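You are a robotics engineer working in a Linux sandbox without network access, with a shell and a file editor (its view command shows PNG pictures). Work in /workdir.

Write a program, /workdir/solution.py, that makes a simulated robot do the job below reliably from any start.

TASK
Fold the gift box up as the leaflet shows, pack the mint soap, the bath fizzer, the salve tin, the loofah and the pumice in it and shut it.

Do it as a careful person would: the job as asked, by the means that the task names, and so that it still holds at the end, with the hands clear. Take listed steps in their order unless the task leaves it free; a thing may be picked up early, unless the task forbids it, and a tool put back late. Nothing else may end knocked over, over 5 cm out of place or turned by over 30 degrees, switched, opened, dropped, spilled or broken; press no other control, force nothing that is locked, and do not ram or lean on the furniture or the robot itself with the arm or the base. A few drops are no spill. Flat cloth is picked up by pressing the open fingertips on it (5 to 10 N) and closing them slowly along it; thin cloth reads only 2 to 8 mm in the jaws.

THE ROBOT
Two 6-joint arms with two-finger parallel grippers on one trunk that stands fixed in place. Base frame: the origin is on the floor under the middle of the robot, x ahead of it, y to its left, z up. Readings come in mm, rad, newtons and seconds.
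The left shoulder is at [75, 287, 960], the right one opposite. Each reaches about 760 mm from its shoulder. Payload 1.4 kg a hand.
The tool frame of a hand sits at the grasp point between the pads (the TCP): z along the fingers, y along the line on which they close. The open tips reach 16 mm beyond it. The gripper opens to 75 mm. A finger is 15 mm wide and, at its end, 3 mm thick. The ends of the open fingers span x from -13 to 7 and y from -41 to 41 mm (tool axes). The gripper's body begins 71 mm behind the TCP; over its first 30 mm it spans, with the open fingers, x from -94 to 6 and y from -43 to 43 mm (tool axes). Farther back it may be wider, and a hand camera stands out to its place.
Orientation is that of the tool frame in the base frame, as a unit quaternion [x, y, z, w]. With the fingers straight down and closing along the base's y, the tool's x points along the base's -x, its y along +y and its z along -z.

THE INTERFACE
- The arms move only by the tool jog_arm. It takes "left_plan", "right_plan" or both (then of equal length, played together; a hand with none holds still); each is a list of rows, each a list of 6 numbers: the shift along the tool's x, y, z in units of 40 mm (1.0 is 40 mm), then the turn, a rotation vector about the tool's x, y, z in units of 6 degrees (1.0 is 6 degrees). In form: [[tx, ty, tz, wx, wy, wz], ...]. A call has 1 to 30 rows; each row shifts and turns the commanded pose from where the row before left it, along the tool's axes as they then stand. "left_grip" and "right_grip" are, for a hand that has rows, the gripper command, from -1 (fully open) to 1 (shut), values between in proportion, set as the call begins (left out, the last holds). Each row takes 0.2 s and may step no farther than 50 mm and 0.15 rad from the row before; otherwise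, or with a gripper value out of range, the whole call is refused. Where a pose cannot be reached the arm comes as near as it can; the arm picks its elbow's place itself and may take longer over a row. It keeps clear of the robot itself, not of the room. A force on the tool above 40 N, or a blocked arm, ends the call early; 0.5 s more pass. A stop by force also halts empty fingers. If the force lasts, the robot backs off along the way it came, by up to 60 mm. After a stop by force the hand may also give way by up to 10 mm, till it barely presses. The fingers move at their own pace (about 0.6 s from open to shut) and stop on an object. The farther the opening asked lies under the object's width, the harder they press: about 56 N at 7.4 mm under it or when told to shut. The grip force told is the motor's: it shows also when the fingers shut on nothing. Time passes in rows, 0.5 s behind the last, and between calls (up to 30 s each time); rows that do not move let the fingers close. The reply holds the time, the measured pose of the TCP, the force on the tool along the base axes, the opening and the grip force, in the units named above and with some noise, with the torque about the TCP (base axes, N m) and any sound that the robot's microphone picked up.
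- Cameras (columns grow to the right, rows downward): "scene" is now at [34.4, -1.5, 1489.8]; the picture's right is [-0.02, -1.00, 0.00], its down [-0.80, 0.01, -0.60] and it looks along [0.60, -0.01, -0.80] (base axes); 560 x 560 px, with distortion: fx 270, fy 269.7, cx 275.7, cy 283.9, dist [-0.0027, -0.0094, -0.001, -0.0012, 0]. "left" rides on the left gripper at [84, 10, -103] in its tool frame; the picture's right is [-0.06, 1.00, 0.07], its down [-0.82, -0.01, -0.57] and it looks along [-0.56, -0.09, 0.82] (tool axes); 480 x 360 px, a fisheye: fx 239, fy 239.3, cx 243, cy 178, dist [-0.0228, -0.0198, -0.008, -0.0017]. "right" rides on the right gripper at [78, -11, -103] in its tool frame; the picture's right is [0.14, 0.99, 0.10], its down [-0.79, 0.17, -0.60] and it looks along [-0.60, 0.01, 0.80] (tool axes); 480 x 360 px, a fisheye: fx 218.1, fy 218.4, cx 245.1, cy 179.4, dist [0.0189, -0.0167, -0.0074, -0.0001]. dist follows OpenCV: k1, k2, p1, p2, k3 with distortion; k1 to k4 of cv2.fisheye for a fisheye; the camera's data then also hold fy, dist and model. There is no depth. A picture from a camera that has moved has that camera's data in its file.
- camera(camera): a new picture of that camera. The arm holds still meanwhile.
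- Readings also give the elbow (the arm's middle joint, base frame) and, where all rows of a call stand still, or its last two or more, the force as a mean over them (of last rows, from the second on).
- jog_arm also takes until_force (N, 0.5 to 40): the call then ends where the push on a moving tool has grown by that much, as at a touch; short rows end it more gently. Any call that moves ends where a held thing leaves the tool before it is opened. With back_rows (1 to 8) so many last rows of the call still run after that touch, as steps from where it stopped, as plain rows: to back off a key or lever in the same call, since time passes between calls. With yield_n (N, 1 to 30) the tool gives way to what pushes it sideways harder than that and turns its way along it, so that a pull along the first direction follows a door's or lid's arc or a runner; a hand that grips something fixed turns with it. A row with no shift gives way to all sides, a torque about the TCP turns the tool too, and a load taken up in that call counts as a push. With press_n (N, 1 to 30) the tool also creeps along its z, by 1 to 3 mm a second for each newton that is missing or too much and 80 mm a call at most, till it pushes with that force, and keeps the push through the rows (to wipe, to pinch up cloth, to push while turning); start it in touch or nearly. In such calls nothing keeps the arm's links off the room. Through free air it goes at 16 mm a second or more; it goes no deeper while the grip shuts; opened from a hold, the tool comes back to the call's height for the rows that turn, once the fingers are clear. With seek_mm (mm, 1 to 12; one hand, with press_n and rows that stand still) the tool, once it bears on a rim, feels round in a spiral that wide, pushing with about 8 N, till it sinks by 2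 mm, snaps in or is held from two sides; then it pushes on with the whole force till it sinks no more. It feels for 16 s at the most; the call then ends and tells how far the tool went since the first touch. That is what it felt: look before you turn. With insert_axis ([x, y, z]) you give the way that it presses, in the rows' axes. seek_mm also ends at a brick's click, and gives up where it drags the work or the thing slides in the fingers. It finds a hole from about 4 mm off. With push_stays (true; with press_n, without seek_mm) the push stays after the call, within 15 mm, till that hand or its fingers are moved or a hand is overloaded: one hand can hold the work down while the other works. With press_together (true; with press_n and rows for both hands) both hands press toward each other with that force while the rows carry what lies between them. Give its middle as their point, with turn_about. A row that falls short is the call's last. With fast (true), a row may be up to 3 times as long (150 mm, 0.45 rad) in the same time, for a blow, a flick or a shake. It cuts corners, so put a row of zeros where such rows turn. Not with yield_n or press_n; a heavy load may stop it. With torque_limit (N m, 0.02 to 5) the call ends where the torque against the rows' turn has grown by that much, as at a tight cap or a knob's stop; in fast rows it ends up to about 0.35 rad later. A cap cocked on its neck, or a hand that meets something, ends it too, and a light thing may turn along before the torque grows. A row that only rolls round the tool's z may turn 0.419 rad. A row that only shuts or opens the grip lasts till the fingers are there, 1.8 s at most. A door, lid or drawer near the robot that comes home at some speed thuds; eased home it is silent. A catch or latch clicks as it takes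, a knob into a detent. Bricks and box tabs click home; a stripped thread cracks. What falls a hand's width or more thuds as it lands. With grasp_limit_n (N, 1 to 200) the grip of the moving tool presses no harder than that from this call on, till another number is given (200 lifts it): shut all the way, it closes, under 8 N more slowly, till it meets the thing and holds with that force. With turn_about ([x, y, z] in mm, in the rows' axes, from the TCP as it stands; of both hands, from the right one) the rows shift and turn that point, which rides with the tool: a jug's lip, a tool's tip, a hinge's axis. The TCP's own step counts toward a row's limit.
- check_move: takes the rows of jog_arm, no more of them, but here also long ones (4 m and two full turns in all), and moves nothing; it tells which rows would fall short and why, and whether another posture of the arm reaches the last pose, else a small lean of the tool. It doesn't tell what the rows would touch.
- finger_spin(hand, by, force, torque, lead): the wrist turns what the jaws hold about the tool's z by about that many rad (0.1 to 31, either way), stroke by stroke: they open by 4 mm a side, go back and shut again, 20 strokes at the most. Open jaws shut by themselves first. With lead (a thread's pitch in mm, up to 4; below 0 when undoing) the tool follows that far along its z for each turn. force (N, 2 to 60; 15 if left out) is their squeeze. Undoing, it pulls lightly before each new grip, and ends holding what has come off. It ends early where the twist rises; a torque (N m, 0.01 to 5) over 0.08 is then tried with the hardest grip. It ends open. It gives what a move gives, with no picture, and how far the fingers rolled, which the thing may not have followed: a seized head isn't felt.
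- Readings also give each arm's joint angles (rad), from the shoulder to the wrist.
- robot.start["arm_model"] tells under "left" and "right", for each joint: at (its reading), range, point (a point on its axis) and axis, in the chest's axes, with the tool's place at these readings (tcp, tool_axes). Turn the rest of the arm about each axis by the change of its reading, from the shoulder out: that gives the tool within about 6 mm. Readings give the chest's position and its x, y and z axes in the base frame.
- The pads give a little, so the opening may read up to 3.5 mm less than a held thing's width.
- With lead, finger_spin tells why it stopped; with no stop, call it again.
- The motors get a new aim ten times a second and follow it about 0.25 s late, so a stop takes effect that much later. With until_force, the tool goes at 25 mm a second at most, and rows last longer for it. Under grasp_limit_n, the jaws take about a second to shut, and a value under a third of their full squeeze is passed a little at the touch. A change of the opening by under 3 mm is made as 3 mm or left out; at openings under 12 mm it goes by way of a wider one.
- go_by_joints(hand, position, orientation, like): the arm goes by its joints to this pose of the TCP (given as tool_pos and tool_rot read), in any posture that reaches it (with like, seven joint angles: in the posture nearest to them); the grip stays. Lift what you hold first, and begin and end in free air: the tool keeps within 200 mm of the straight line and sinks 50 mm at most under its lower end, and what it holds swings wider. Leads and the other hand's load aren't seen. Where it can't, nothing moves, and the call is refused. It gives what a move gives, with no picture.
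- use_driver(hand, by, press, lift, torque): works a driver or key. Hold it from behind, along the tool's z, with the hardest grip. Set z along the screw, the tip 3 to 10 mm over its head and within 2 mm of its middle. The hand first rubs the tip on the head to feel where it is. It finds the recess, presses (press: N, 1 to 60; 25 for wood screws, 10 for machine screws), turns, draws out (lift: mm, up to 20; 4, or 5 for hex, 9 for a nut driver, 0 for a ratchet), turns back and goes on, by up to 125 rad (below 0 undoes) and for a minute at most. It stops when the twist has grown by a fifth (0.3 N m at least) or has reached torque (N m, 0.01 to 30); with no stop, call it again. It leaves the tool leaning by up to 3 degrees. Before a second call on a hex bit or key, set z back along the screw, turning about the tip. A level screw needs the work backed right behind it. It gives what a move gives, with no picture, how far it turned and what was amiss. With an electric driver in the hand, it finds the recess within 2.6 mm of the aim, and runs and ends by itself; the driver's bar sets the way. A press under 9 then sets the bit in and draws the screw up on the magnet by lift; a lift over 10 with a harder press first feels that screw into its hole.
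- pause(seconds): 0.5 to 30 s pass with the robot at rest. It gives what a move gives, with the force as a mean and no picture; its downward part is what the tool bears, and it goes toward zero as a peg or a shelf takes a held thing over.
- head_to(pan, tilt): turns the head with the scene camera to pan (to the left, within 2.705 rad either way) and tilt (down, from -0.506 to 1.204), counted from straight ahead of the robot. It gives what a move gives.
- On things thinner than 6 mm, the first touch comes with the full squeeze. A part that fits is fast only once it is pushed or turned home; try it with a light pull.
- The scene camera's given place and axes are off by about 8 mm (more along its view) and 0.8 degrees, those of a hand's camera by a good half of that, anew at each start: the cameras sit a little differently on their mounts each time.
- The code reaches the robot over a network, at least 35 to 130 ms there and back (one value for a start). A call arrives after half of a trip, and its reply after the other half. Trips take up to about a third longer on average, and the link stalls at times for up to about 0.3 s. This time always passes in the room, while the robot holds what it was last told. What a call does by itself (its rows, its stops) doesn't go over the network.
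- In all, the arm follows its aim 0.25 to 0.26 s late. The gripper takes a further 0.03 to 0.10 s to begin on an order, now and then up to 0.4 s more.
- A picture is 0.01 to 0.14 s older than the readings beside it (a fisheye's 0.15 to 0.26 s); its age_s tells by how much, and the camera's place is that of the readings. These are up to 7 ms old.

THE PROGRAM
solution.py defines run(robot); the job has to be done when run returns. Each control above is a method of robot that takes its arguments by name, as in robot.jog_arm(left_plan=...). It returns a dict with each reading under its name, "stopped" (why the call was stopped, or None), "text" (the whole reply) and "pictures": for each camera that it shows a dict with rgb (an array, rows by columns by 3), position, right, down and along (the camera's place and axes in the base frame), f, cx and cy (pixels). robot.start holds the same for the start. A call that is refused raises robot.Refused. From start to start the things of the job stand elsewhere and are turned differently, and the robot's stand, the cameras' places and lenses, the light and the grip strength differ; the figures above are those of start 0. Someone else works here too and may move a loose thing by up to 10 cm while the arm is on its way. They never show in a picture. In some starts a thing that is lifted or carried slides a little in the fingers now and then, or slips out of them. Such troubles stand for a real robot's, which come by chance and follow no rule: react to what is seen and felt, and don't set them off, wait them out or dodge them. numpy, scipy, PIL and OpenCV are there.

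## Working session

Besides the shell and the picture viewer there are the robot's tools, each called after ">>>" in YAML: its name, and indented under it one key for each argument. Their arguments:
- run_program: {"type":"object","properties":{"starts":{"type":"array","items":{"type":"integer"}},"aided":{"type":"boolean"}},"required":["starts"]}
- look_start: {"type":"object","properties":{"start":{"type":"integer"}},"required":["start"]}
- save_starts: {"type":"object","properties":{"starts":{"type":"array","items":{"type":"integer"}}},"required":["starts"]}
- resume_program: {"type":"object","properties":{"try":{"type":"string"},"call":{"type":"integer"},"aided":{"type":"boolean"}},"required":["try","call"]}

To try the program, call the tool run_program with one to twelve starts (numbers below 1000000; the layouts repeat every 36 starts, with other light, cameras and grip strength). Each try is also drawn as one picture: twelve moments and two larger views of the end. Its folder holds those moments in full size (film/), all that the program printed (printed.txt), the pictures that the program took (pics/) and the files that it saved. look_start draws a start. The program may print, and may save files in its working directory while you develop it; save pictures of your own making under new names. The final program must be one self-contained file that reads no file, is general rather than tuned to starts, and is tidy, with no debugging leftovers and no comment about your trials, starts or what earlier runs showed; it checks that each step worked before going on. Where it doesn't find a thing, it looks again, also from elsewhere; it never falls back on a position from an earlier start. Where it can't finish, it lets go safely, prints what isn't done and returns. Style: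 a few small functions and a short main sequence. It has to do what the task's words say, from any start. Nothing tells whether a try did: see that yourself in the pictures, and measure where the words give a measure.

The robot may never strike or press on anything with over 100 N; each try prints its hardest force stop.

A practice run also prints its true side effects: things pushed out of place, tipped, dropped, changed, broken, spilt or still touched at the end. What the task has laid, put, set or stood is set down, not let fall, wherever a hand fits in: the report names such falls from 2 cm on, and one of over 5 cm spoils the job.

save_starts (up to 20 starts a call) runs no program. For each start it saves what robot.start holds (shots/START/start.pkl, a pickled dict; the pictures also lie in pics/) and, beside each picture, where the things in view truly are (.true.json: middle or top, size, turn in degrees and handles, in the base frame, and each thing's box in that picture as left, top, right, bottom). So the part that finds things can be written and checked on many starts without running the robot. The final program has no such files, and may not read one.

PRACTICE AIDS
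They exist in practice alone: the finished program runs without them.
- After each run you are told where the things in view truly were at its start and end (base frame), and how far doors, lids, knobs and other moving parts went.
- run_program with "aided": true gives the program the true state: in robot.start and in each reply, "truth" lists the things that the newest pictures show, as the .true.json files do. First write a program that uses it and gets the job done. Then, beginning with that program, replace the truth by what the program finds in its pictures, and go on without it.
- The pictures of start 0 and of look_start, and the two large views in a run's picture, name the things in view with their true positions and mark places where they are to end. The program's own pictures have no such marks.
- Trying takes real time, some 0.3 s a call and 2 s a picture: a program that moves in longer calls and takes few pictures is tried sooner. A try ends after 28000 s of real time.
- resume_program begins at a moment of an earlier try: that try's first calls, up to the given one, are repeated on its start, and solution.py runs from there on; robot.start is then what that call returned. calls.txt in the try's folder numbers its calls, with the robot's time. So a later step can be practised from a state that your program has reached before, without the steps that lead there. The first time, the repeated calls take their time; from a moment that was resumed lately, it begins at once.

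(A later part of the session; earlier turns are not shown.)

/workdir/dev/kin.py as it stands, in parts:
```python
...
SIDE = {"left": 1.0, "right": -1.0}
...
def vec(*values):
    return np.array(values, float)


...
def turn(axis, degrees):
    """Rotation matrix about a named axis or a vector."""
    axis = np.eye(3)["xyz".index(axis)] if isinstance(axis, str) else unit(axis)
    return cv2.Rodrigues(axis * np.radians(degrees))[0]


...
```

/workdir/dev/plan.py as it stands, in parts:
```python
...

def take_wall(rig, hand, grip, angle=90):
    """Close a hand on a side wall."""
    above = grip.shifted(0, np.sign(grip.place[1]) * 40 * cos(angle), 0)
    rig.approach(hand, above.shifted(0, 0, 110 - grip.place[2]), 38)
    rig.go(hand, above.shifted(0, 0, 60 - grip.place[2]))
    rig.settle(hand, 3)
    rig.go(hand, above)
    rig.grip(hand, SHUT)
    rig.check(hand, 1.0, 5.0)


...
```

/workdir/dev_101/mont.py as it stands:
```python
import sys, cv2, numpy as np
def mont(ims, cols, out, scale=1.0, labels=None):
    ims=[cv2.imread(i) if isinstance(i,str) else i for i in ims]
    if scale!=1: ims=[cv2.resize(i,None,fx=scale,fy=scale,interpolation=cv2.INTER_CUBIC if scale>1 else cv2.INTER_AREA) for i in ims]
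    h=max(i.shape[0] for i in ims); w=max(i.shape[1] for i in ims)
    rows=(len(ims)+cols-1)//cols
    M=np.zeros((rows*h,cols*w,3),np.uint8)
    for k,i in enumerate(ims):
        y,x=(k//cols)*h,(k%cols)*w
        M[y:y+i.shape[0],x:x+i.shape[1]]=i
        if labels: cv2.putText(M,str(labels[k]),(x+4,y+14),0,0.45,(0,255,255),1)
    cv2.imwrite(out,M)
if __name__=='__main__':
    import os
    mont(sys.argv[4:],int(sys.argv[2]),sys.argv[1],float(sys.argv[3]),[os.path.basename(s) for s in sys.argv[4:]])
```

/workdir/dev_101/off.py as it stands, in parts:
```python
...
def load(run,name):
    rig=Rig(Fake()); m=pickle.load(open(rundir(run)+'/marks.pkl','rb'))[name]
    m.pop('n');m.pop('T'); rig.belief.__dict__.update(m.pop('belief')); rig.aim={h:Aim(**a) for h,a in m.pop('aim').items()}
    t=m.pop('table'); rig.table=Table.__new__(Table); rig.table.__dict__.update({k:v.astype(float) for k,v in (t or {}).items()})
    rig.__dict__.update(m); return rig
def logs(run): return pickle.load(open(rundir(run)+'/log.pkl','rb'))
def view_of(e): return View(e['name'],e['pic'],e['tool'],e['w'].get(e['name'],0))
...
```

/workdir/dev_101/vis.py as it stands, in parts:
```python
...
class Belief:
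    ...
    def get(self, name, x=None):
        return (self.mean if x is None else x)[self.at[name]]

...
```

>>> run_program:
  starts: [41,28,29,30,31,35]
  aided: true

```text
start 41: the program ran to its end; ended at 1133 s after 714 calls; force stops 2, the hardest at 49 N; side effects: none; picture: runs/103_start41/film.png
truly, at the start (base frame, mm): gift box middle [275.0, 277.0, 739.0], turned -4.0 degrees; mint soap middle [224.0, -80.0, 756.0], turned 29.0 degrees; gift box inside top [275.0, 279.0, 740.0], turned -4.0 degrees; bath fizzer middle [299.0, -80.0, 757.0], turned 23.0 degrees; salve tin middle [287.0, -11.0, 756.0], turned -37.0 degrees; loofah middle [221.0, -18.0, 759.0]; pumice middle [358.0, -37.0, 757.0], turned 7.0 degrees; treats board middle [290.0, -31.0, 742.0], turned 94.0 degrees; gift box inner wall middle [265.0, 121.0, 739.0], turned to -0.0 degrees (shut 90.0, open 0.0); gift box front wall middle [269.0, 176.0, 739.0], turned to -0.0 degrees (shut 90.0, open 0.0); gift box back wall middle [281.0, 378.0, 739.0], turned to -0.0 degrees (shut 90.0, open 0.0); gift box right side middle [396.0, 270.0, 739.0], turned to 0.0 degrees (shut 90.0, open 0.0); gift box wall top middle [267.0, 148.0, 739.0], turned to -0.0 degrees (shut 90.0, open 0.0); gift box left side middle [154.0, 285.0, 739.0], turned to 0.0 degrees (shut 90.0, open 0.0); gift box right front ear middle [389.0, 167.0, 739.0], turned to -0.0 degrees (shut 90.0, open 0.0); gift box right back ear middle [402.0, 370.0, 739.0], turned to 0.0 degrees (shut 90.0, open 0.0)
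truly, at the end (base frame, mm): gift box middle [349.0, 217.0, 739.0], turned -40.0 degrees; mint soap middle [224.0, -81.0, 756.0], turned 29.0 degrees; gift box inside top [350.0, 219.0, 740.0], turned -40.0 degrees; bath fizzer middle [299.0, -81.0, 757.0], turned 23.0 degrees; salve tin middle [287.0, -11.0, 756.0], turned -37.0 degrees; loofah middle [221.0, -18.0, 759.0]; pumice middle [358.0, -37.0, 757.0], turned 7.0 degrees; gift box left lid wing middle [392.0, 442.0, 739.0], turned to 0.1 degrees (shut 90.0, open 0.0); gift box left back ear middle [343.0, 319.0, 764.0], turned to 87.6 degrees (shut 90.0, open 0.0); gift box left side middle [274.0, 279.0, 763.0], turned to 89.3 degrees (shut 90.0, open 0.0); gift box lid middle [475.0, 369.0, 739.0], turned to -0.0 degrees (shut 90.0, open 0.0); gift box lid flap middle [533.0, 440.0, 739.0], turned to 0.0 degrees (shut 90.0, open 0.0); gift box back wall middle [413.0, 295.0, 739.0], turned to 0.0 degrees (shut 90.0, open 0.0); gift box left front ear middle [248.0, 202.0, 764.0], turned to 85.0 degrees (shut 90.0, open 0.0); gift box right back ear middle [448.0, 230.0, 763.0], turned to 90.9 degrees (shut 90.0, open 0.0)
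truly, parts that move: gift box inner wall turns from 90 (shut) to 0 (open) degrees: -0 at the start, -0 to 13.1 on the way, 1.5 at the end; gift box front wall turns from 90 (shut) to 0 (open) degrees: -0 at the start, -0.9 to 90.8 on the way, 36.5 at the end; gift box back wall turns from 90 (shut) to 0 (open) degrees: -0 at the start, -1.5 to 1.2 on the way, 0 at the end; gift box right side turns from 90 (shut) to 0 (open) degrees: 0 at the start, 0 to 151.7 on the way, 90.6 at the end; gift box wall top turns from 90 (shut) to 0 (open) degrees: -0 at the start, -0.1 to 133.4 on the way, 74.4 at the end; gift box left side turns from 90 (shut) to 0 (open) degrees: 0 at the start, 0 to 151.7 on the way, 89.3 at the end; gift box right front ear turns from 90 (shut) to 0 (open) degrees: -0 at the start, -42.6 to 155.5 on the way, 88.7 at the end; gift box right back ear turns from 90 (shut) to 0 (open) degrees: 0 at the start, -43 to 161.5 on the way, 90.9 at the end

start 28: the program ran to its end; ended at 918 s after 561 calls; force stops 0; side effects: none; picture: runs/103_start28/film.png
truly, at the start (base frame, mm): gift box middle [329.0, 96.0, 735.0], turned 20.0 degrees; mint soap middle [416.0, -179.0, 752.0], turned 16.0 degrees; gift box inside top [329.0, 98.0, 736.0], turned 20.0 degrees; bath fizzer middle [401.0, -255.0, 754.0], turned 106.0 degrees; salve tin middle [311.0, -299.0, 752.0], turned 114.0 degrees; loofah middle [322.0, -204.0, 754.0]; pumice middle [381.0, -345.0, 753.0], turned -105.0 degrees; treats board middle [372.0, -244.0, 738.0], turned 153.0 degrees; gift box left front ear middle [251.0, -41.0, 735.0], turned to -0.0 degrees (shut 90.0, open 0.0); gift box left side middle [215.0, 55.0, 735.0], turned to 0.0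 degrees (shut 90.0, open 0.0); gift box front wall middle [364.0, 1.0, 735.0], turned to -0.0 degrees (shut 90.0, open 0.0); gift box wall top middle [373.0, -25.0, 735.0], turned to -0.0 degrees (shut 90.0, open 0.0); gift box inner wall middle [383.0, -51.0, 735.0], turned to -0.0 degrees (shut 90.0, open 0.0); gift box left back ear middle [181.0, 150.0, 735.0], turned to 0.0 degrees (shut 90.0, open 0.0); gift box back wall middle [295.0, 191.0, 735.0], turned to -0.0 degrees (shut 90.0, open 0.0); gift box right front ear middle [478.0, 41.0, 735.0], turned to -0.0 degrees (shut 90.0, open 0.0)
truly, at the end (base frame, mm): gift box middle [378.0, 179.0, 735.0], turned -53.0 degrees; mint soap middle [416.0, -179.0, 752.0], turned 16.0 degrees; gift box inside top [379.0, 180.0, 736.0], turned -53.0 degrees; bath fizzer middle [401.0, -255.0, 754.0], turned 106.0 degrees; salve tin middle [311.0, -299.0, 752.0], turned 114.0 degrees; loofah middle [322.0, -204.0, 754.0]; pumice middle [381.0, -345.0, 753.0], turned -105.0 degrees; treats board middle [372.0, -244.0, 738.0], turned 153.0 degrees; gift box left lid wing middle [470.0, 388.0, 735.0], turned to 0.3 degrees (shut 90.0, open 0.0); gift box left side middle [319.0, 256.0, 759.0], turned to 88.3 degrees (shut 90.0, open 0.0); gift box left back ear middle [392.0, 278.0, 760.0], turned to 93.0 degrees (shut 90.0, open 0.0); gift box left front ear middle [275.0, 186.0, 760.0], turned to 82.3 degrees (shut 90.0, open 0.0); gift box back wall middle [458.0, 240.0, 735.0], turned to 0.0 degrees (shut 90.0, open 0.0); gift box lid middle [535.0, 299.0, 735.0], turned to -0.0 degrees (shut 90.0, open 0.0)
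truly, parts that move: gift box left front ear turns from 90 (shut) to 0 (open) degrees: -0 at the start, -29.6 to 146 on the way, 82.3 at the end; gift box left side turns from 90 (shut) to 0 (open) degrees: 0 at the start, 0 to 148.6 on the way, 88.3 at the end; gift box front wall turns from 90 (shut) to 0 (open) degrees: -0 at the start, -0.1 to 30.6 on the way, 10.8 at the end; gift box wall top turns from 90 (shut) to 0 (open) degrees: -0 at the start, -2.2 to 2.7 on the way, -1.5 at the end; gift box inner wall turns from 90 (shut) to 0 (open) degrees: -0 at the start, -1.8 to 1.4 on the way, -1.5 at the end; gift box left back ear turns from 90 (shut) to 0 (open) degrees: 0 at the start, -30.1 to 163.1 on the way, 93 at the end; gift box back wall turns from 90 (shut) to 0 (open) degrees: -0 at the start, -1.4 to 6.9 on the way, 0 at the end; gift box right front ear turns from 90 (shut) to 0 (open) degrees: -0 at the start, -33 to 151.8 on the way, 86.8 at the end

start 29: the program ran to its end; ended at 1401 s after 890 calls; force stops 5, the hardest at 49 N; side effects: none; picture: runs/103_start29/film.png
truly, at the start (base frame, mm): gift box middle [454.0, 174.0, 736.0], turned -76.0 degrees; mint soap middle [569.0, -162.0, 753.0], turned 81.0 degrees; gift box inside top [456.0, 174.0, 738.0], turned -76.0 degrees; bath fizzer middle [458.0, -171.0, 755.0], turned -41.0 degrees; salve tin middle [464.0, -88.0, 753.0], turned -125.0 degrees; loofah middle [518.0, -121.0, 755.0]; pumice middle [476.0, -6.0, 754.0], turned -7.0 degrees; gift box inner wall middle [302.0, 137.0, 736.0], turned to -0.0 degrees (shut 90.0, open 0.0); gift box wall top middle [328.0, 143.0, 736.0], turned to -0.0 degrees (shut 90.0, open 0.0); gift box front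 wall middle [356.0, 150.0, 736.0], turned to -0.0 degrees (shut 90.0, open 0.0); gift box right front ear middle [383.0, 32.0, 736.0], turned to -0.0 degrees (shut 90.0, open 0.0); gift box left front ear middle [325.0, 267.0, 736.0], turned to -0.0 degrees (shut 90.0, open 0.0); gift box right side middle [483.0, 56.0, 736.0], turned to 0.0 degrees (shut 90.0, open 0.0); gift box left side middle [425.0, 292.0, 736.0], turned to 0.0 degrees (shut 90.0, open 0.0); treats board middle [497.0, -107.0, 739.0], turned -170.0 degrees; gift box back wall middle [552.0, 198.0, 736.0], turned to -0.0 degrees (shut 90.0, open 0.0)
truly, at the end (base frame, mm): gift box middle [354.0, 214.0, 736.0], turned 1.0 degrees; mint soap middle [369.0, 206.0, 747.0], turned 78.0 degrees; gift box inside top [354.0, 216.0, 738.0], turned 1.0 degrees; salve tin middle [407.0, 263.0, 748.0], turned -78.0 degrees; loofah middle [301.0, 247.0, 749.0]; pumice middle [305.0, 194.0, 748.0], turned 34.0 degrees; gift box left back ear middle [285.0, 287.0, 760.0], turned to 89.5 degrees (shut 90.0, open 0.0); gift box back wall middle [353.0, 291.0, 761.0], turned to 87.6 degrees (shut 90.0, open 0.0); gift box right back ear middle [422.0, 288.0, 761.0], turned to 89.5 degrees (shut 90.0, open 0.0); gift box left lid wing middle [263.0, 218.0, 764.0], turned to 92.4 degrees (shut 90.0, open 0.0); gift box lid middle [354.0, 221.0, 783.0], turned to 94.6 degrees (shut 90.0, open 0.0); gift box left side middle [258.0, 213.0, 761.0], turned to 91.3 degrees (shut 90.0, open 0.0); gift box right lid wing middle [445.0, 219.0, 764.0], turned to 93.0 degrees (shut 90.0, open 0.0); gift box right side middle [450.0, 215.0, 761.0], turned to 90.3 degrees (shut 90.0, open 0.0)
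truly, parts that move: gift box inner wall turns from 90 (shut) to 0 (open) degrees: -0 at the start, -0 to 108.7 on the way, 97.3 at the end; gift box wall top turns from 90 (shut) to 0 (open) degrees: -0 at the start, -0 to 98.1 on the way, 81.8 at the end; gift box front wall turns from 90 (shut) to 0 (open) degrees: -0 at the start, -0 to 90.5 on the way, 89.5 at the end; gift box right front ear turns from 90 (shut) to 0 (open) degrees: -0 at the start, -31.6 to 156.4 on the way, 89.6 at the end; gift box left front ear turns from 90 (shut) to 0 (open) degrees: -0 at the start, -30.6 to 154.7 on the way, 89.6 at the end; gift box right side turns from 90 (shut) to 0 (open) degrees: 0 at the start, 0 to 149.1 on the way, 90.3 at the end; gift box left side turns from 90 (shut) to 0 (open) degrees: 0 at the start, 0 to 148.8 on the way, 91.3 at the end; gift box back wall turns from 90 (shut) to 0 (open) degrees: -0 at the start, -1.3 to 87.7 on the way, 87.6 at the end

start 30: the program ran to its end; ended at 1366 s after 897 calls; force stops 1, the hardest at 40 N; side effects: none; picture: runs/103_start30/film.png
truly, at the start (base frame, mm): gift box middle [395.0, 133.0, 751.0], turned -89.0 degrees; mint soap middle [365.0, -70.0, 768.0], turned 142.0 degrees; gift box inside top [397.0, 133.0, 752.0], turned -89.0 degrees; bath fizzer middle [343.0, -245.0, 770.0], turned 21.0 degrees; salve tin middle [414.0, -160.0, 769.0], turned -6.0 degrees; loofah middle [334.0, -166.0, 769.0]; pumice middle [410.0, -230.0, 769.0], turned -154.0 degrees; gift box right front ear middle [296.0, 10.0, 751.0], turned to -0.0 degrees (shut 90.0, open 0.0); gift box wall top middle [266.0, 131.0, 751.0], turned to -0.0 degrees (shut 90.0, open 0.0); gift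 box inner wall middle [239.0, 130.0, 751.0], turned to -0.0 degrees (shut 90.0, open 0.0); gift box front wall middle [294.0, 131.0, 751.0], turned to -0.0 degrees (shut 90.0, open 0.0); gift box right side middle [398.0, 12.0, 751.0], turned to 0.0 degrees (shut 90.0, open 0.0); treats board middle [366.0, -174.0, 753.0], turned -170.0 degrees; gift box left front ear middle [290.0, 252.0, 751.0], turned to -0.0 degrees (shut 90.0, open 0.0); gift box right back ear middle [499.0, 15.0, 751.0], turned to 0.0 degrees (shut 90.0, open 0.0); gift box left side middle [393.0, 255.0, 751.0], turned to 0.0 degrees (shut 90.0, open 0.0)
truly, at the end (base frame, mm): gift box middle [356.0, 84.0, 751.0], turned -11.0 degrees; mint soap middle [398.0, 54.0, 762.0], turned 141.0 degrees; gift box inside top [357.0, 86.0, 752.0], turned -11.0 degrees; salve tin middle [347.0, 118.0, 764.0], turned -17.0 degrees; loofah middle [414.0, 115.0, 763.0]; pumice middle [305.0, 69.0, 763.0], turned 166.0 degrees; treats board middle [366.0, -174.0, 753.0], turned -170.0 degrees; gift box left back ear middle [303.0, 169.0, 775.0], turned to 89.5 degrees (shut 90.0, open 0.0); gift box back wall middle [371.0, 160.0, 775.0], turned to 87.5 degrees (shut 90.0, open 0.0)
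truly, parts that move: gift box right front ear turns from 90 (shut) to 0 (open) degrees: -0 at the start, -29.8 to 158 on the way, 89.6 at the end; gift box wall top turns from 90 (shut) to 0 (open) degrees: -0 at the start, -0 to 97.3 on the way, 93.1 at the end; gift box inner wall turns from 90 (shut) to 0 (open) degrees: -0 at the start, -0 to 109.6 on the way, 86.1 at the end; gift box front wall turns from 90 (shut) to 0 (open) degrees: -0 at the start, -0 to 90.6 on the way, 89.4 at the end; gift box right side turns from 90 (shut) to 0 (open) degrees: 0 at the start, 0 to 148.7 on the way, 91 at the end; gift box left front ear turns from 90 (shut) to 0 (open) degrees: -0 at the start, -29.2 to 150.4 on the way, 89.6 at the end; gift box right back ear turns from 90 (shut) to 0 (open) degrees: 0 at the start, -30.3 to 158.9 on the way, 88.6 at the end; gift box left side turns from 90 (shut) to 0 (open) degrees: 0 at the start, 0 to 148.5 on the way, 90.9 at the end

start 31: the program ran to its end; ended at 1299 s after 868 calls; force stops 1, the hardest at 40 N; side effects: none; picture: runs/103_start31/film.png
truly, at the start (base frame, mm): gift box middle [328.0, 185.0, 742.0], turned -90.0 degrees; mint soap middle [357.0, -86.0, 760.0], turned 24.0 degrees; gift box inside top [330.0, 185.0, 744.0], turned -90.0 degrees; bath fizzer middle [398.0, -142.0, 761.0], turned 121.0 degrees; salve tin middle [287.0, -123.0, 761.0], turned -25.0 degrees; loofah middle [335.0, -224.0, 763.0]; pumice middle [232.0, -231.0, 760.0], turned -109.0 degrees; gift box right side middle [329.0, 64.0, 742.0], turned to 0.0 degrees (shut 90.0, open 0.0); gift box right front ear middle [226.0, 63.0, 742.0], turned to -0.0 degrees (shut 90.0, open 0.0); treats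 board middle [312.0, -178.0, 745.0], turned -52.0 degrees; gift box right back ear middle [430.0, 64.0, 742.0], turned to 0.0 degrees (shut 90.0, open 0.0); gift box front wall middle [227.0, 184.0, 742.0], turned to -0.0 degrees (shut 90.0, open 0.0); gift box back wall middle [429.0, 185.0, 742.0], turned to -0.0 degrees (shut 90.0, open 0.0); gift box wall top middle [199.0, 184.0, 742.0], turned to -0.0 degrees (shut 90.0, open 0.0); gift box inner wall middle [172.0, 184.0, 742.0], turned to -0.0 degrees (shut 90.0, open 0.0); gift box right lid wing middle [529.0, 75.0, 742.0], turned to 0.0 degrees (shut 90.0, open 0.0)
truly, at the end (base frame, mm): gift box middle [345.0, 89.0, 742.0], turned -11.0 degrees; mint soap middle [389.0, 50.0, 754.0], turned 143.0 degrees; gift box inside top [345.0, 91.0, 744.0], turned -11.0 degrees; bath fizzer middle [297.0, 132.0, 755.0], turned 111.0 degrees; salve tin middle [334.0, 69.0, 755.0], turned 129.0 degrees; treats board middle [312.0, -178.0, 745.0], turned -52.0 degrees; gift box left back ear middle [292.0, 175.0, 767.0], turned to 89.5 degrees (shut 90.0, open 0.0); gift box back wall middle [360.0, 165.0, 767.0], turned to 87.6 degrees (shut 90.0, open 0.0)
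truly, parts that move: gift box right side turns from 90 (shut) to 0 (open) degrees: 0 at the start, 0 to 149 on the way, 90.6 at the end; gift box right front ear turns from 90 (shut) to 0 (open) degrees: -0 at the start, -31.3 to 150.6 on the way, 89.6 at the end; gift box right back ear turns from 90 (shut) to 0 (open) degrees: 0 at the start, -31.9 to 167.3 on the way, 93 at the end; gift box front wall turns from 90 (shut) to 0 (open) degrees: -0 at the start, -0 to 90.8 on the way, 89.4 at the end; gift box back wall turns from 90 (shut) to 0 (open) degrees: -0 at the start, -1.7 to 87.6 on the way, 87.6 at the end; gift box wall top turns from 90 (shut) to 0 (open) degrees: -0 at the start, -0 to 97.3 on the way, 87.5 at the end; gift box inner wall turns from 90 (shut) to 0 (open) degrees: -0 at the start, -0 to 110.2 on the way, 91.7 at the end; gift box right lid wing turns from 90 (shut) to 0 (open) degrees: 0 at the start, 0 to 156.7 on the way, 92.9 at the end

start 35: the program ran to its end; ended at 1279 s after 808 calls; force stops 0; side effects: none; picture: runs/103_start35/film.png
truly, at the start (base frame, mm): gift box middle [457.0, 195.0, 745.0], turned -96.0 degrees; mint soap middle [388.0, -117.0, 761.0], turned 48.0 degrees; gift box inside top [459.0, 195.0, 746.0], turned -96.0 degrees; bath fizzer middle [488.0, -57.0, 763.0], turned 31.0 degrees; salve tin middle [522.0, -164.0, 762.0], turned -7.0 degrees; loofah middle [435.0, -183.0, 763.0]; pumice middle [554.0, -221.0, 763.0], turned 26.0 degrees; gift box right front ear middle [342.0, 86.0, 745.0], turned to -0.0 degrees (shut 90.0, open 0.0); gift box inner wall middle [302.0, 212.0, 745.0], turned to -0.0 degrees (shut 90.0, open 0.0); gift box wall top middle [329.0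, 209.0, 745.0], turned to -0.0 degrees (shut 90.0, open 0.0); gift box front wall middle [356.0, 206.0, 745.0], turned to -0.0 degrees (shut 90.0, open 0.0); gift box right side middle [444.0, 75.0, 745.0], turned to 0.0 degrees (shut 90.0, open 0.0); gift box left front ear middle [368.0, 327.0, 745.0], turned to -0.0 degrees (shut 90.0, open 0.0); gift box right back ear middle [544.0, 64.0, 745.0], turned to 0.0 degrees (shut 90.0, open 0.0); gift box left side middle [470.0, 316.0, 745.0], turned to 0.0 degrees (shut 90.0, open 0.0); gift box back wall middle [558.0, 184.0, 745.0], turned to -0.0 degrees (shut 90.0, open 0.0)
truly, at the end (base frame, mm): gift box middle [355.0, 81.0, 745.0], turned -11.0 degrees; mint soap middle [300.0, 64.0, 756.0], turned 17.0 degrees; gift box inside top [355.0, 82.0, 746.0], turned -11.0 degrees; bath fizzer middle [307.0, 125.0, 757.0], turned 94.0 degrees; salve tin middle [406.0, 112.0, 757.0], turned 71.0 degrees; loofah middle [350.0, 70.0, 764.0]; pumice middle [399.0, 53.0, 758.0], turned 120.0 degrees; gift box left back ear middle [302.0, 166.0, 769.0], turned to 89.5 degrees (shut 90.0, open 0.0); treats board middle [496.0, -167.0, 748.0], turned 35.0 degrees
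truly, parts that move: gift box right front ear turns from 90 (shut) to 0 (open) degrees: -0 at the start, -27.8 to 155.1 on the way, 89.6 at the end; gift box inner wall turns from 90 (shut) to 0 (open) degrees: -0 at the start, -0 to 108.6 on the way, 95.5 at the end; gift box wall top turns from 90 (shut) to 0 (open) degrees: -0 at the start, -0 to 97.2 on the way, 83.6 at the end; gift box front wall turns from 90 (shut) to 0 (open) degrees: -0 at the start, -0 to 90.5 on the way, 89.5 at the end; gift box right side turns from 90 (shut) to 0 (open) degrees: 0 at the start, 0 to 148 on the way, 91 at the end; gift box left front ear turns from 90 (shut) to 0 (open) degrees: -0 at the start, -27.6 to 154.4 on the way, 89.6 at the end; gift box right back ear turns from 90 (shut) to 0 (open) degrees: 0 at the start, -27.8 to 157.6 on the way, 87.6 at the end; gift box left side turns from 90 (shut) to 0 (open) degrees: 0 at the start, 0 to 147.6 on the way, 91.5 at the end
```

```bash
cd /workdir && dev/L 6
```

```text
##### 103_start28 
box [330 97 734 110]  ls=18 ls=30/35 rs=18 rs=27
99 scoop L rs > ls=30 rs=66  rs=89 [240 96 40]
158 carry lr [324 210 -20] >  ls=66 ls=88 lfe=83 lbe=93 rbe=92 [372 134 40] rfe=87
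324 tip L front > front=13 
342 roll R 20 
RECOVER something is in the way front=11 
364 roll R 27 
RECOVER something is in the way 
386 roll R 27 
RECOVER something is in the way rs=86/90 
408 roll R 33 
RECOVER something is in the way 
430 roll R 33 
RECOVER something is in the way 
452 roll R 20 
RECOVER something is in the way 
474 roll R 20 
RECOVER something is in the way 
496 roll R 27 
RECOVER something is in the way 
518 roll R 27 
RECOVER something is in the way 
540 roll R 33 
RECOVER something is in the way 
END the card does not stay folded 
##### 103_start29 
box [453 174 735 14]  ls=18 ls=22 ls=64
82 carry ll [372 248 -10] >  rs=18
116 bend L ls > ls=88 rs=18  rs=25/30 rs=66 rs=89 lfe=88 lbe=93
238 tuck L rbe 85 > rs=82/88 rbe=95  [420 153 10]
278 tuck R rfe 55 > rs=89 rfe=90 
301 tip L front > front=22 
320 roll R 10 ~~ 354 click, click <r#60:53> > front=90 top=81 inner=98 lfe=90 
364 carry lr [240 305 40] >  lw=14 lw=31 lw=64 lw=93 rw=9 rw=27 rw=66 rw=94 flap=23 flap=67
572 tip L back !! 578 row 2 (L hand): the force on the tool passed its limit at 4 
RECOVER stopped in row 2 (L ha 
585 tip L back > back=4 
604 tip L back !! 611 row 2 (L hand): the force on the tool passed its limit at 4 
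RECOVER stopped in row 2 (L ha 
618 tip L back !! 625 row 2 (L hand): the force on the tool passed its limit at 4 
RECOVER stopped in row 2 (L ha 
632 tip L back !! 639 row 2 (L hand): the force on the tool passed its limit at 4 
RECOVER stopped in row 2 (L ha 
646 tip L back > 
664 tip L back !! 670 row 2 (L hand): the force on the tool passed its limit at 4 
RECOVER stopped in row 2 (L ha 
677 tip L back > back=23 == pack 696 t=1086  [348 229 90]pumi 
749 take R [-412 -210 9] lean30 mint [10 0 8] put [-21 -12] [8 -1 -5] loof salv bath 
slipped 80s 78l 78b 78m 
855 shut L !876 > back=88 lid=95/90 flap=85 lbe=90/99 rbe=90/99 == end 890 t=1400 
##### 103_start30 
box [397 136 749 1]  ls=18 ls=29 ls=64 rs=17 rs=29/33
116 carry ll [360 229 -10] > rs=28  rs=65
154 bend L ls > ls=88 rs=60/64  rs=88 lfe=86 lbe=91 [300 153 -10] rbe=91 [360 191 35]
296 tuck R rfe 75 <r#54:52> 
RECOVER the box is not where it w  rfe=90
337 tip L front > front=20 
355 roll R 27 ~~ 390 click, click > front=89 top=94/81 inner=86/99 lfe=90 
400 carry ll [288 286 10] >  lw=19 lw=32
455 scoop L lw !! 466 row 4 (L hand): the force on the tool passed its limit at 4 
RECOVER stopped in row 4 (L ha  lw=65 lw=93 rw=20 rw=33
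548 carry lr [252 248 60] > rs=92  rw=65 rw=94 flap=24/28 flap=67
651 carry lr [336 115 70] >  flap=71
687 tip L back > back=22 == pack 705 t=1068  [348 96 80]mint pumi loof 
815 take R [-336 -46 9] lean8 bath [-1 0 10] <r#133:60> put [31 56] [-1 2 -7] salv 
slipped 92m 85s 81l 81p 77b 
866 shut L !883 <r#141:56> > back=88 lid=93/89 flap=86 == end 897 t=1366 
##### 103_start31 
box [330 188 743 0]  ls=19 ls=30 ls=64 ls=89 rs=18 rs=27/33 rs=66 rs=89 lbe=93 [324 229 -30] lfe=81 rbe=96 [336 153 45] rfe=86
302 tip L front > front=18 
321 carry ll [348 134 45] > front=15/19 
338 roll R 27 !363 ~~ 379 click, click > front=90 top=95/81 inner=84/99 lfe=90 rfe=90 
390 carry ll [276 248 0] >  lw=23 lw=39 lw=65 lw=93 rw=18 rw=33
516 carry lr [240 210 50] >  rw=65 rw=94 flap=25 flap=67/71
611 tip L back !! 619 row 14 (L hand): the force on the tool passed its limit at 
RECOVER stopped in row 14 (L h top=89/81 inner=90/99 
626 tip L back > 
644 tip L back > back=10 
662 tip L back > back=22 == pack 680 t=1010  [348 96 80]mint pumi loof bath salv 
slipped 90b 87s 82l 76p 71m 
837 shut L !854 > back=88 lid=94 flap=85 lbe=90/101 == end 868 t=1298 
##### 103_start35 
box [457 198 744 -6]  ls=18 ls=28 ls=65 ls=88 rs=17 rs=29 rs=65 rs=88
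182 tuck L lfe 35 > lfe=88/84 rs=81/88  [396 172 20]
222 tuck R rfe 75 > rs=88 rfe=89  lbe=94 [288 210 -20] rbe=90 [408 210 0]
326 tip L front > front=24 
344 roll R 20 ~~ 378 click, click > front=90 top=81 inner=98 lfe=90 
388 carry lr [252 20 35] >  rw=24 lw=24
440 carry lr [252 210 -10] > rs=92 rbe=87/98  lw=65 lw=93 rw=65 rw=92 flap=24
557 carry ll [336 115 70] >  flap=66
595 tip L back > back=22 == pack 614 t=978  [348 96 80]pumi mint bath salv 
755 take R [-262 -123 9] lean0 loof [1 0 9] put [-17 4] [3 0 3] 
slipped 87b 86p 85s 74l 67m 
777 shut L !794 > back=88 lid=95/91 flap=85 lbe=90/100 == end 808 t=1279 
##### 103_start41 
box [275 278 738 86]  rs=13 rs=18/21
63 lift L 12 rs > 
80 scoop L rs !! 90 row 7 (L hand): the force on the tool passed its limit at 4 
RECOVER stopped in row 7 (L ha rs=40/22  rs=66
117 carry lr [288 324 60] >  rs=90 [240 362 10]
169 carry lr [300 343 -40] >  ls=17 ls=19
220 lift L ls > 
237 scoop L ls !! 247 row 7 (L hand): the force on the tool passed its limit at 4 
RECOVER stopped in row 7 (L ha ls=56/22 
254 carry lr [300 362 -40] >  ls=56 ls=90 lfe=82 lbe=88 [264 191 0] [288 362 100] rbe=92 rfe=89
433 tip L front > front=19 ls=87/91  [348 229 50]
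470 roll R 20 
RECOVER something is in the way front=52/59 top=41/0 lfe=86  [348 210 50]
517 roll R 20 
RECOVER something is in the way front=42/56 top=67/0 lfe=83/87 
539 roll R 20 
RECOVER something is in the way front=37/54 
561 roll R 20 <r#95:60> 
RECOVER something is in the way top=72/0 
583 roll R 20 
RECOVER something is in the way 
605 roll R 20 
RECOVER something is in the way 
627 roll R 20 
RECOVER something is in the way 
649 roll R 20 
RECOVER something is in the way 
671 roll R 20 
RECOVER something is in the way 
693 roll R 20 
RECOVER something is in the way 
END the card does not stay folded 
```

```bash
cd /workdir && cat /tmp/h5.py; python3 /tmp/h5.py 98 | cut -c1-150; dev/T 103_28 328-337 352-358; dev/T 103_29 576-579 590-597
```

```text
exec(open('/workdir/dev/off.py').read())
I=lambda v:','.join('%.0f'%x for x in np.round(v)+0.0)
for d in sorted(glob.glob('/workdir/runs/*')):
    if int(d.split('/')[-1][:3])<int(sys.argv[1]) or not os.path.exists(d+'/trace.pkl'): continue
    T=pickle.load(open(d+'/trace.pkl','rb')); o=[]
    for a,e,b in zip(T,T[1:],T[2:]):
        if e['at'][0]=='tip_over' and 'share' in e['at'][1]:
            k='back' if e['aim'][0]>0 else 'front'
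            o.append('%s%s%s w%.0f %s %.0f>%.0f'%(k[0],e['h'][0],'L' if e['aim'][1]>0 else 'R',a['pos'][2],e['box'].split()[-1] if e['box'] else '',e['folds'].get(k,0),b['folds'].get(k,0)))
    print(d.split('/')[-1].replace('start',''),' | '.join(o))
098_16 flL w6 tilt46 46>24 | blR w7 tilt61 55>24
098_18 flL w8 tilt44 44>23
098_19 flR w8 tilt46 37>19 | blR w6 tilt61 51>22
098_4 flR w8 tilt46 39>20 | blR w7 tilt31 13>-2 | blR w8 tilt31 12>-2 | blR w7 tilt37 20>6 | blR w8 tilt61 53>23
098_5 flR w8 tilt46 37>19
098_9 flL w7 tilt46 42>20 | blL w7 tilt60 53>23
099_16 flL w9 tilt45 45>23 | blR w8 tilt61 54>23
099_18 flL w8 tilt44 44>23 | blR w8 tilt60 56>24
099_20 flR w8 tilt46 37>18 | blR w7 tilt61 53>23
099_21 flR w9 tilt46 41>21
099_23 flR w7 tilt45 40>20 | flR w7 tilt47 40>20 | blR w8 tilt61 53>22
099_5 flR w8 tilt46 38>20
100_21 flR w9 tilt46 40>20 | blR w8 tilt31 13>-2 | blR w9 tilt48 34>13 | blR w9 tilt61 55>24
100_24 flR w8 tilt46 38>19 | blR w6 tilt60 54>24
100_25 flL w8 tilt45 44>21 | blR w8 tilt32 14>-2 | blR w9 tilt61 54>23
100_26 flR w9 tilt46 40>20 | blR w6 tilt61 53>23
100_5 flR w8 tilt46 37>18
100_52 flL w9 tilt45 44>23 | blR w7 tilt61 54>23
101_5 
102_21 
103_28 flR w8 tilt34 31>15
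103_29 flL w7 tilt46 44>23 | blR w8 tilt37 20>5 | blR w8 tilt40 24>8 | blR w8 tilt61 54>24
103_30 flR w8 tilt46 39>20 | blR w7 tilt61 53>22
103_31 flR w7 tilt46 36>18 | blR w7 tilt3 -2>-2 | blR w7 tilt47 34>12 | blR w7 tilt60 53>23
103_35 flL w6 tilt46 46>24 | blR w7 tilt61 52>22
103_41 flR w8 tilt46 38>19
329 l -25,-96,60 d 2,1,2 F -1,2,1 w38  [ 1 -1 -1] -0.7
330 l -25,-96,4 d 2,0,4 F -1,1,1 w38  
332 l -45,-96,48 d -4,1,3 F 0,4,4 w2 front=31 top=3 [-20 2 44] -1.7 tilt34
334 l -25,-96,4 d -2,-2,26 F 0,-2,8 w2 front=15 back=7 [-10 -1 8] 0.3 tilt7
336 l -25,-96,110 d -2,3,-2 F 0,0,0 w30 top=1 back=0 [-10 -1 -1] 0.3
353 r -181,-45,14 d 2,0,4 F -3,-1,2 w75 front=7 top=-2 [ 1 0 -1] -0.3
354 r -120,-45,68 d 16,2,9 F -3,-1,-1 w75 front=11 
355 r -80,-45,78 d 21,1,7 F -7,-1,0 w50  
357 l 45,20,96 d -2,1,-4 F -1,1,-3 w20  [ 4 4 -1] -0.3
577 l -25,-96,60 d -1,-1,-1 F 0,0,2 w39  [-2 -2 0] 0.7
590 l -25,-97,60 d -1,-3,2 F 1,-1,2 w38  [-1 -2 0] 0.6
591 l -25,-97,60 d 0,0,0 F -1,3,2 w38  
592 l -25,-97,4 d 0,-1,4 F -1,0,7 w38  
594 l 32,-97,98 d 1,0,0 F -5,2,2 w2 back=20 [52 -2 73] 0.6 tilt37
596 l -25,-97,4 d 13,-5,9 F 2,0,12 w2 rs=92 back=5 [14 -8 9] 0.6 tilt6
```

```bash
cd /workdir; dev/T 103_31 616-621 631-638; dev/T 103_41 480-494
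```

```text
616 l -25,-97,60 d 1,-1,2 F 0,0,2 w36  [-3 -1 -1] 0.2
617 l -25,-97,4 d -1,-1,3 F -1,0,3 w36  [-3 -1 -2] 0.2
621 l 16,-99,146 d -6,4,7 F 0,-1,-1 w23 top=89 inner=90 [16 1 -1] 6.2
631 l -25,-96,60 d -2,0,2 F 0,0,1 w38  [-3 0 -1] -0.0
632 l -25,-96,4 d -2,-1,3 F -1,0,4 w38  [-3 0 -2] -0.0
634 l 32,-97,98 d 2,-4,2 F -2,2,-1 w2 rs=92 [70 -7 69] -0.0 tilt3
636 l -25,-96,4 d -1,-9,38 F -5,3,29 w2 back=-2 [ 20 -13 64] -4.0 tilt60
638 l -25,-96,110 d 3,2,-1 F 0,2,-2 w30 back=-0 top=87 inner=92 [ 29 -15 -1] -9.0
481 r -181,-45,14 d 1,2,3 F 0,0,2 w75  [3 1 0] 0.0
482 r -120,-45,68 d 2,0,3 F -3,1,0 w75 inner=6 front=53 top=8 ls=85 
483 r -80,-45,78 d 5,0,4 F -10,0,-1 w50 inner=5 front=87 top=6 
485 r -170,-45,115 d 1,-1,2 F -2,0,-1 w50 inner=1 top=1 
486 r -167,-45,95 d 1,-1,3 F 1,0,1 w0 front=47 
487 r -167,-45,54 d 0,-1,4 F 2,1,0 w0  
488 r -131,-45,70 d 7,0,0 F -4,-1,0 w0 front=62 ls=84 
489 r -75,-45,90 d 10,-1,9 F -5,0,0 w42 inner=7 front=90 top=8 
490 r -60,-45,87 d 9,-1,11 F -5,-1,1 w42 inner=13 top=18 rfe=92 
491 r -40,-45,53 d 7,0,18 F -5,0,11 w42 top=55 rfe=97 
493 l 49,18,94 d -1,0,-3 F 1,-1,-2 w20 inner=11 top=57 
```

```bash
cd /workdir && cat > /tmp/h5.py <<'E'
exec(open('/workdir/dev/off.py').read())
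for d in sorted(glob.glob('/workdir/runs/*')):
    if int(d.split('/')[-1][:3])<int(sys.argv[1]) or not os.path.exists(d+'/trace.pkl'): continue
    T=pickle.load(open(d+'/trace.pkl','rb')); o=[]
    for a,e,b in zip(T,T[1:],T[2:]):
        if e['at'][0]=='tip_over' and 'share' in e['at'][1]:
            k='back' if e['aim'][0]>0 else 'front'
            if k==sys.argv[2]: o.append('%s ears %.0f,%.0f w%.1f F%.0f %s %.0f>%.0f'%('L' if e['aim'][1]>0 else 'R',*[a['folds'][f'{s} {k} ear'] for s in SIDE],e['w'],a['F'][2],e['box'].split()[-1] if e['box'] else '',e['folds'].get(k,0),b['folds'].get(k,0)))
    if o: print(d.split('/')[-1].replace('start',''),' | '.join(o))
E
python3 /tmp/h5.py 95 back; python3 /tmp/h5.py 100 front
```

```text
096_2 R ears 93,91 w2.1 F3 tilt60 52>22
096_34 R ears 91,90 w2.0 F0 tilt60 52>22
096_8 R ears 90,88 w2.1 F0 tilt61 53>22
097_10 R ears 90,90 w1.9 F3 tilt60 53>22
097_13 R ears 90,94 w2.1 F0 tilt60 54>23
097_15 R ears 93,89 w2.1 F2 tilt60 53>23
098_16 R ears 86,94 w1.9 F3 tilt61 55>24
098_19 R ears 90,87 w2.3 F2 tilt61 51>22
098_4 R ears 89,90 w2.1 F3 tilt31 13>-2 | R ears 89,90 w2.1 F5 tilt31 12>-2 | R ears 89,90 w2.1 F4 tilt37 20>6 | R ears 89,90 w2.1 F5 tilt61 53>23
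098_9 L ears 89,92 w2.1 F3 tilt60 53>23
099_16 R ears 90,94 w1.9 F2 tilt61 54>23
099_18 R ears 90,90 w2.0 F2 tilt60 56>24
099_20 R ears 90,91 w2.0 F1 tilt61 53>23
099_23 R ears 94,89 w2.1 F2 tilt61 53>22
100_21 R ears 91,91 w2.0 F9 tilt31 13>-2 | R ears 91,91 w2.0 F7 tilt48 34>13 | R ears 91,91 w2.0 F9 tilt61 55>24
100_24 R ears 90,95 w2.2 F1 tilt60 54>24
100_25 R ears 85,91 w2.2 F7 tilt32 14>-2 | R ears 85,91 w2.2 F6 tilt61 54>23
100_26 R ears 85,90 w2.1 F2 tilt61 53>23
100_52 R ears 90,94 w1.9 F2 tilt61 54>23
103_29 R ears 90,95 w2.1 F7 tilt37 20>5 | R ears 90,94 w2.1 F8 tilt40 24>8 | R ears 90,94 w2.1 F4 tilt61 54>24
103_30 R ears 90,89 w2.2 F2 tilt61 53>22
103_31 R ears 92,93 w2.2 F4 tilt3 -2>-2 | R ears 92,93 w2.2 F2 tilt47 34>12 | R ears 92,93 w2.2 F2 tilt60 53>23
103_35 R ears 93,87 w2.1 F2 tilt61 52>22
100_21 R ears 91,84 w2.0 F4 tilt46 40>20
100_24 R ears 88,87 w2.2 F2 tilt46 38>19
100_25 L ears 82,87 w2.2 F3 tilt45 44>21
100_26 R ears 84,90 w2.1 F2 tilt46 40>20
100_5 R ears 86,93 w2.1 F4 tilt46 37>18
100_52 L ears 86,91 w1.9 F2 tilt45 44>23
103_28 R ears 83,87 w2.1 F1 tilt34 31>15
103_29 L ears 88,90 w2.1 F2 tilt46 44>23
103_30 R ears 86,90 w2.2 F2 tilt46 39>20
103_31 R ears 81,86 w2.0 F1 tilt46 36>18
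103_35 L ears 88,88 w2.1 F3 tilt46 46>24
103_41 R ears 82,89 w2.2 F8 tilt46 38>19
```

```bash
cd /workdir && python3 - <<'E'
exec(open('/workdir/dev/off.py').read())
def corner(b):
    R=turn('z',b['yaw']+90); return round(min((R@vec(u,v,0))[0] for u in (-77,76) for v in (-98,98))+b['centre'][0])
o=[];c=[]
for d in sorted(glob.glob('/workdir/runs/*')):
    if int(d.split('/')[-1][:3])<96 or not os.path.exists(d+'/log.pkl'): continue
    r=d.split('/')[-1].replace('start',''); L=logs(r); txt=open(d+'/log.txt').read()
    t=[corner(e['T']['gift box']) for e in L if 'tip_over' in e['where'] and 'take_wall' in e['where']]
    o.append('%s z%.0f %s'%(r,L[-1]['T']['gift box']['centre'][2],t))
    for m in re.finditer(r'\n(\d+) carry .. \[ *(\d+) +(\d+) +(-?\d+)\]',txt):
        n,x,y,h=map(int,m.groups()); want=corner(dict(yaw=h-90,centre=(x,y)))
        if want<160:
            e=[e for e in L if e['n']>n and e['name']=='scene'][0]; c.append((int(e['T']['gift box']['centre'][2]),want,corner(e['T']['gift box'])))
print('; '.join(o)); print(sorted(c))
E
```

```text
096_2 z742 [242, 216]; 096_34 z744 [313, 272]; 096_4 z734 [167]; 096_8 z734 [329, 217]; 097_10 z745 [324, 226]; 097_13 z749 [316, 230]; 097_15 z741 [261, 174]; 097_5 z739 [178]; 098_16 z740 [322, 238]; 098_18 z748 [310]; 098_19 z740 [170, 244]; 098_4 z734 [241, 116, 133, 147, 159]; 098_5 z739 [177]; 098_9 z750 [320, 314]; 099_16 z740 [321, 235]; 099_18 z748 [310, 226]; 099_20 z740 [175, 228]; 099_21 z732 [260]; 099_23 z736 [214, 204, 201]; 099_5 z739 [182]; 100_21 z732 [261, 132, 146, 157]; 100_24 z744 [251, 218]; 100_25 z744 [219, 141, 163]; 100_26 z744 [249, 252]; 100_5 z739 [180]; 100_52 z740 [314, 238]; 101_5 z739 []; 102_21 z732 []; 103_28 z735 [249]; 103_29 z736 [328, 132, 132, 147, 146, 146, 146, 160, 159];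 103_30 z751 [236, 216]; 103_31 z742 [211, 115, 126, 157, 166]; 103_35 z745 [329, 220]; 103_41 z739 [177]
[(732, 116, 116), (732, 116, 117), (732, 116, 118), (734, 115, 117), (734, 148, 153), (735, 118, 142), (736, 118, 119), (736, 146, 146), (736, 147, 147), (739, 134, 136), (739, 147, 146), (739, 147, 147), (739, 147, 148), (739, 147, 148), (740, 118, 122), (740, 159, 162), (741, 130, 135), (742, 118, 119), (743, 115, 117), (744, 115, 144), (744, 115, 158), (744, 118, 119), (744, 124, 161), (744, 128, 131), (744, 147, 149), (744, 158, 161), (745, 133, 133), (745, 154, 157), (745, 159, 162), (746, 158, 157), (748, 146, 217), (751, 129, 163)]
```

```bash
cd /workdir && python3 /tmp/h2.py 103 | grep -v 103_28 | cut -c1-200 | head -8; dev/T 103_35 755-768 | tail -7; grep "take" runs/103_start35/log.txt | tr -s ' ' | cut -c1-140
```

```text
103_29 R 10 2,-3,-2 f52 | 0,-3,2 f83 | 0,0,4 f44 | 5,-2,-1 f60 | -4,-3,-2 f85 | 7,-3,7 f90 | 0,0,-1 f83 | 10,-1,-3 f90 | 10,-3,4 f89
103_30 R 27 -2,-2,1 f50 | 6,0,3 f88 | 2,0,3 f47 | 7,-1,1 f62 | 7,-2,6 f90 | 3,-3,6 f91 | -3,0,-6 f87 | 3,-1,-1 f88 | 4,-1,1 f89
103_31 R 27 -3,1,1 f50 | 4,1,3 f88 | 2,-1,3 f47 | 7,0,1 f63 | 7,-2,5 f90 | 4,-3,4 f91 | -3,-2,-5 f86 | 2,-1,0 f88 | 3,-2,2 f89
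103_35 R 20 3,-4,-4 f53 | -2,-4,-2 f84 | 2,1,4 f45 | 3,1,2 f60 | -6,-2,-4 f85 | 4,-6,4 f90 | 1,-2,-3 f87 | 8,-1,0 f88 | 9,-1,1 f89
103_41 R 20 2,0,3 f53 | 5,0,4 f87 | 0,-1,4 f47 | 7,0,0 f62 | 10,-1,9 f90 | 9,-1,11 f91 | 7,0,18 f91
103_41 R 20 18,1,11 f42 | 16,0,9 f58
103_41 R 20 17,1,10 f38 | 18,1,9 f38
103_41 R 20 19,0,12 f37 | 17,1,8 f39
757 r -262,-123,22 d 2,1,1 F 0,0,1 w75  
759 r -262,-123,80 d 2,2,-5 F -2,3,-1 w22  
760 r -17,4,80 d 1,1,2 F -9,5,-1 w22  
763 r -17,4,44 d 1,1,5 F -3,2,-1 w22  [-3 -1 1] 0.2
764 r -17,4,44 d 0,1,-1 F -5,4,0 w22  
765 r -17,4,16 d 3,-2,9 F -3,1,2 w22  
767 r -17,4,80 d -2,1,-4 F 1,-1,-1 w64  
641 take right [-281 -246 9] 58x38 y130 s0.99 lean10 pumi [ 3 -1 9] y126 put [-21 -48] [ 3 1 -3] y42 
668 take right [-209 -66 9] 53x35 y150 s0.99 lean0 mint [6 0 7] y148 put [-29 52] [ 2 -3 -5] y118 
697 take right [-128 -156 9] 44x44 y100 s1.01 lean8 bath [0 1 9] y131 put [31 56] [ 1 0 -8] y15 
726 take right [-227 -205 9] 41x41 y100 s0.89 lean20 salv [ 0 -1 8] y93 put [ 35 -44] [ 3 0 -4] y172 
755 take right [-262 -123 9] 44x44 y100 s1.03 lean0 loof [1 0 9] y100 put [-17 4] [3 0 3] y99 
```

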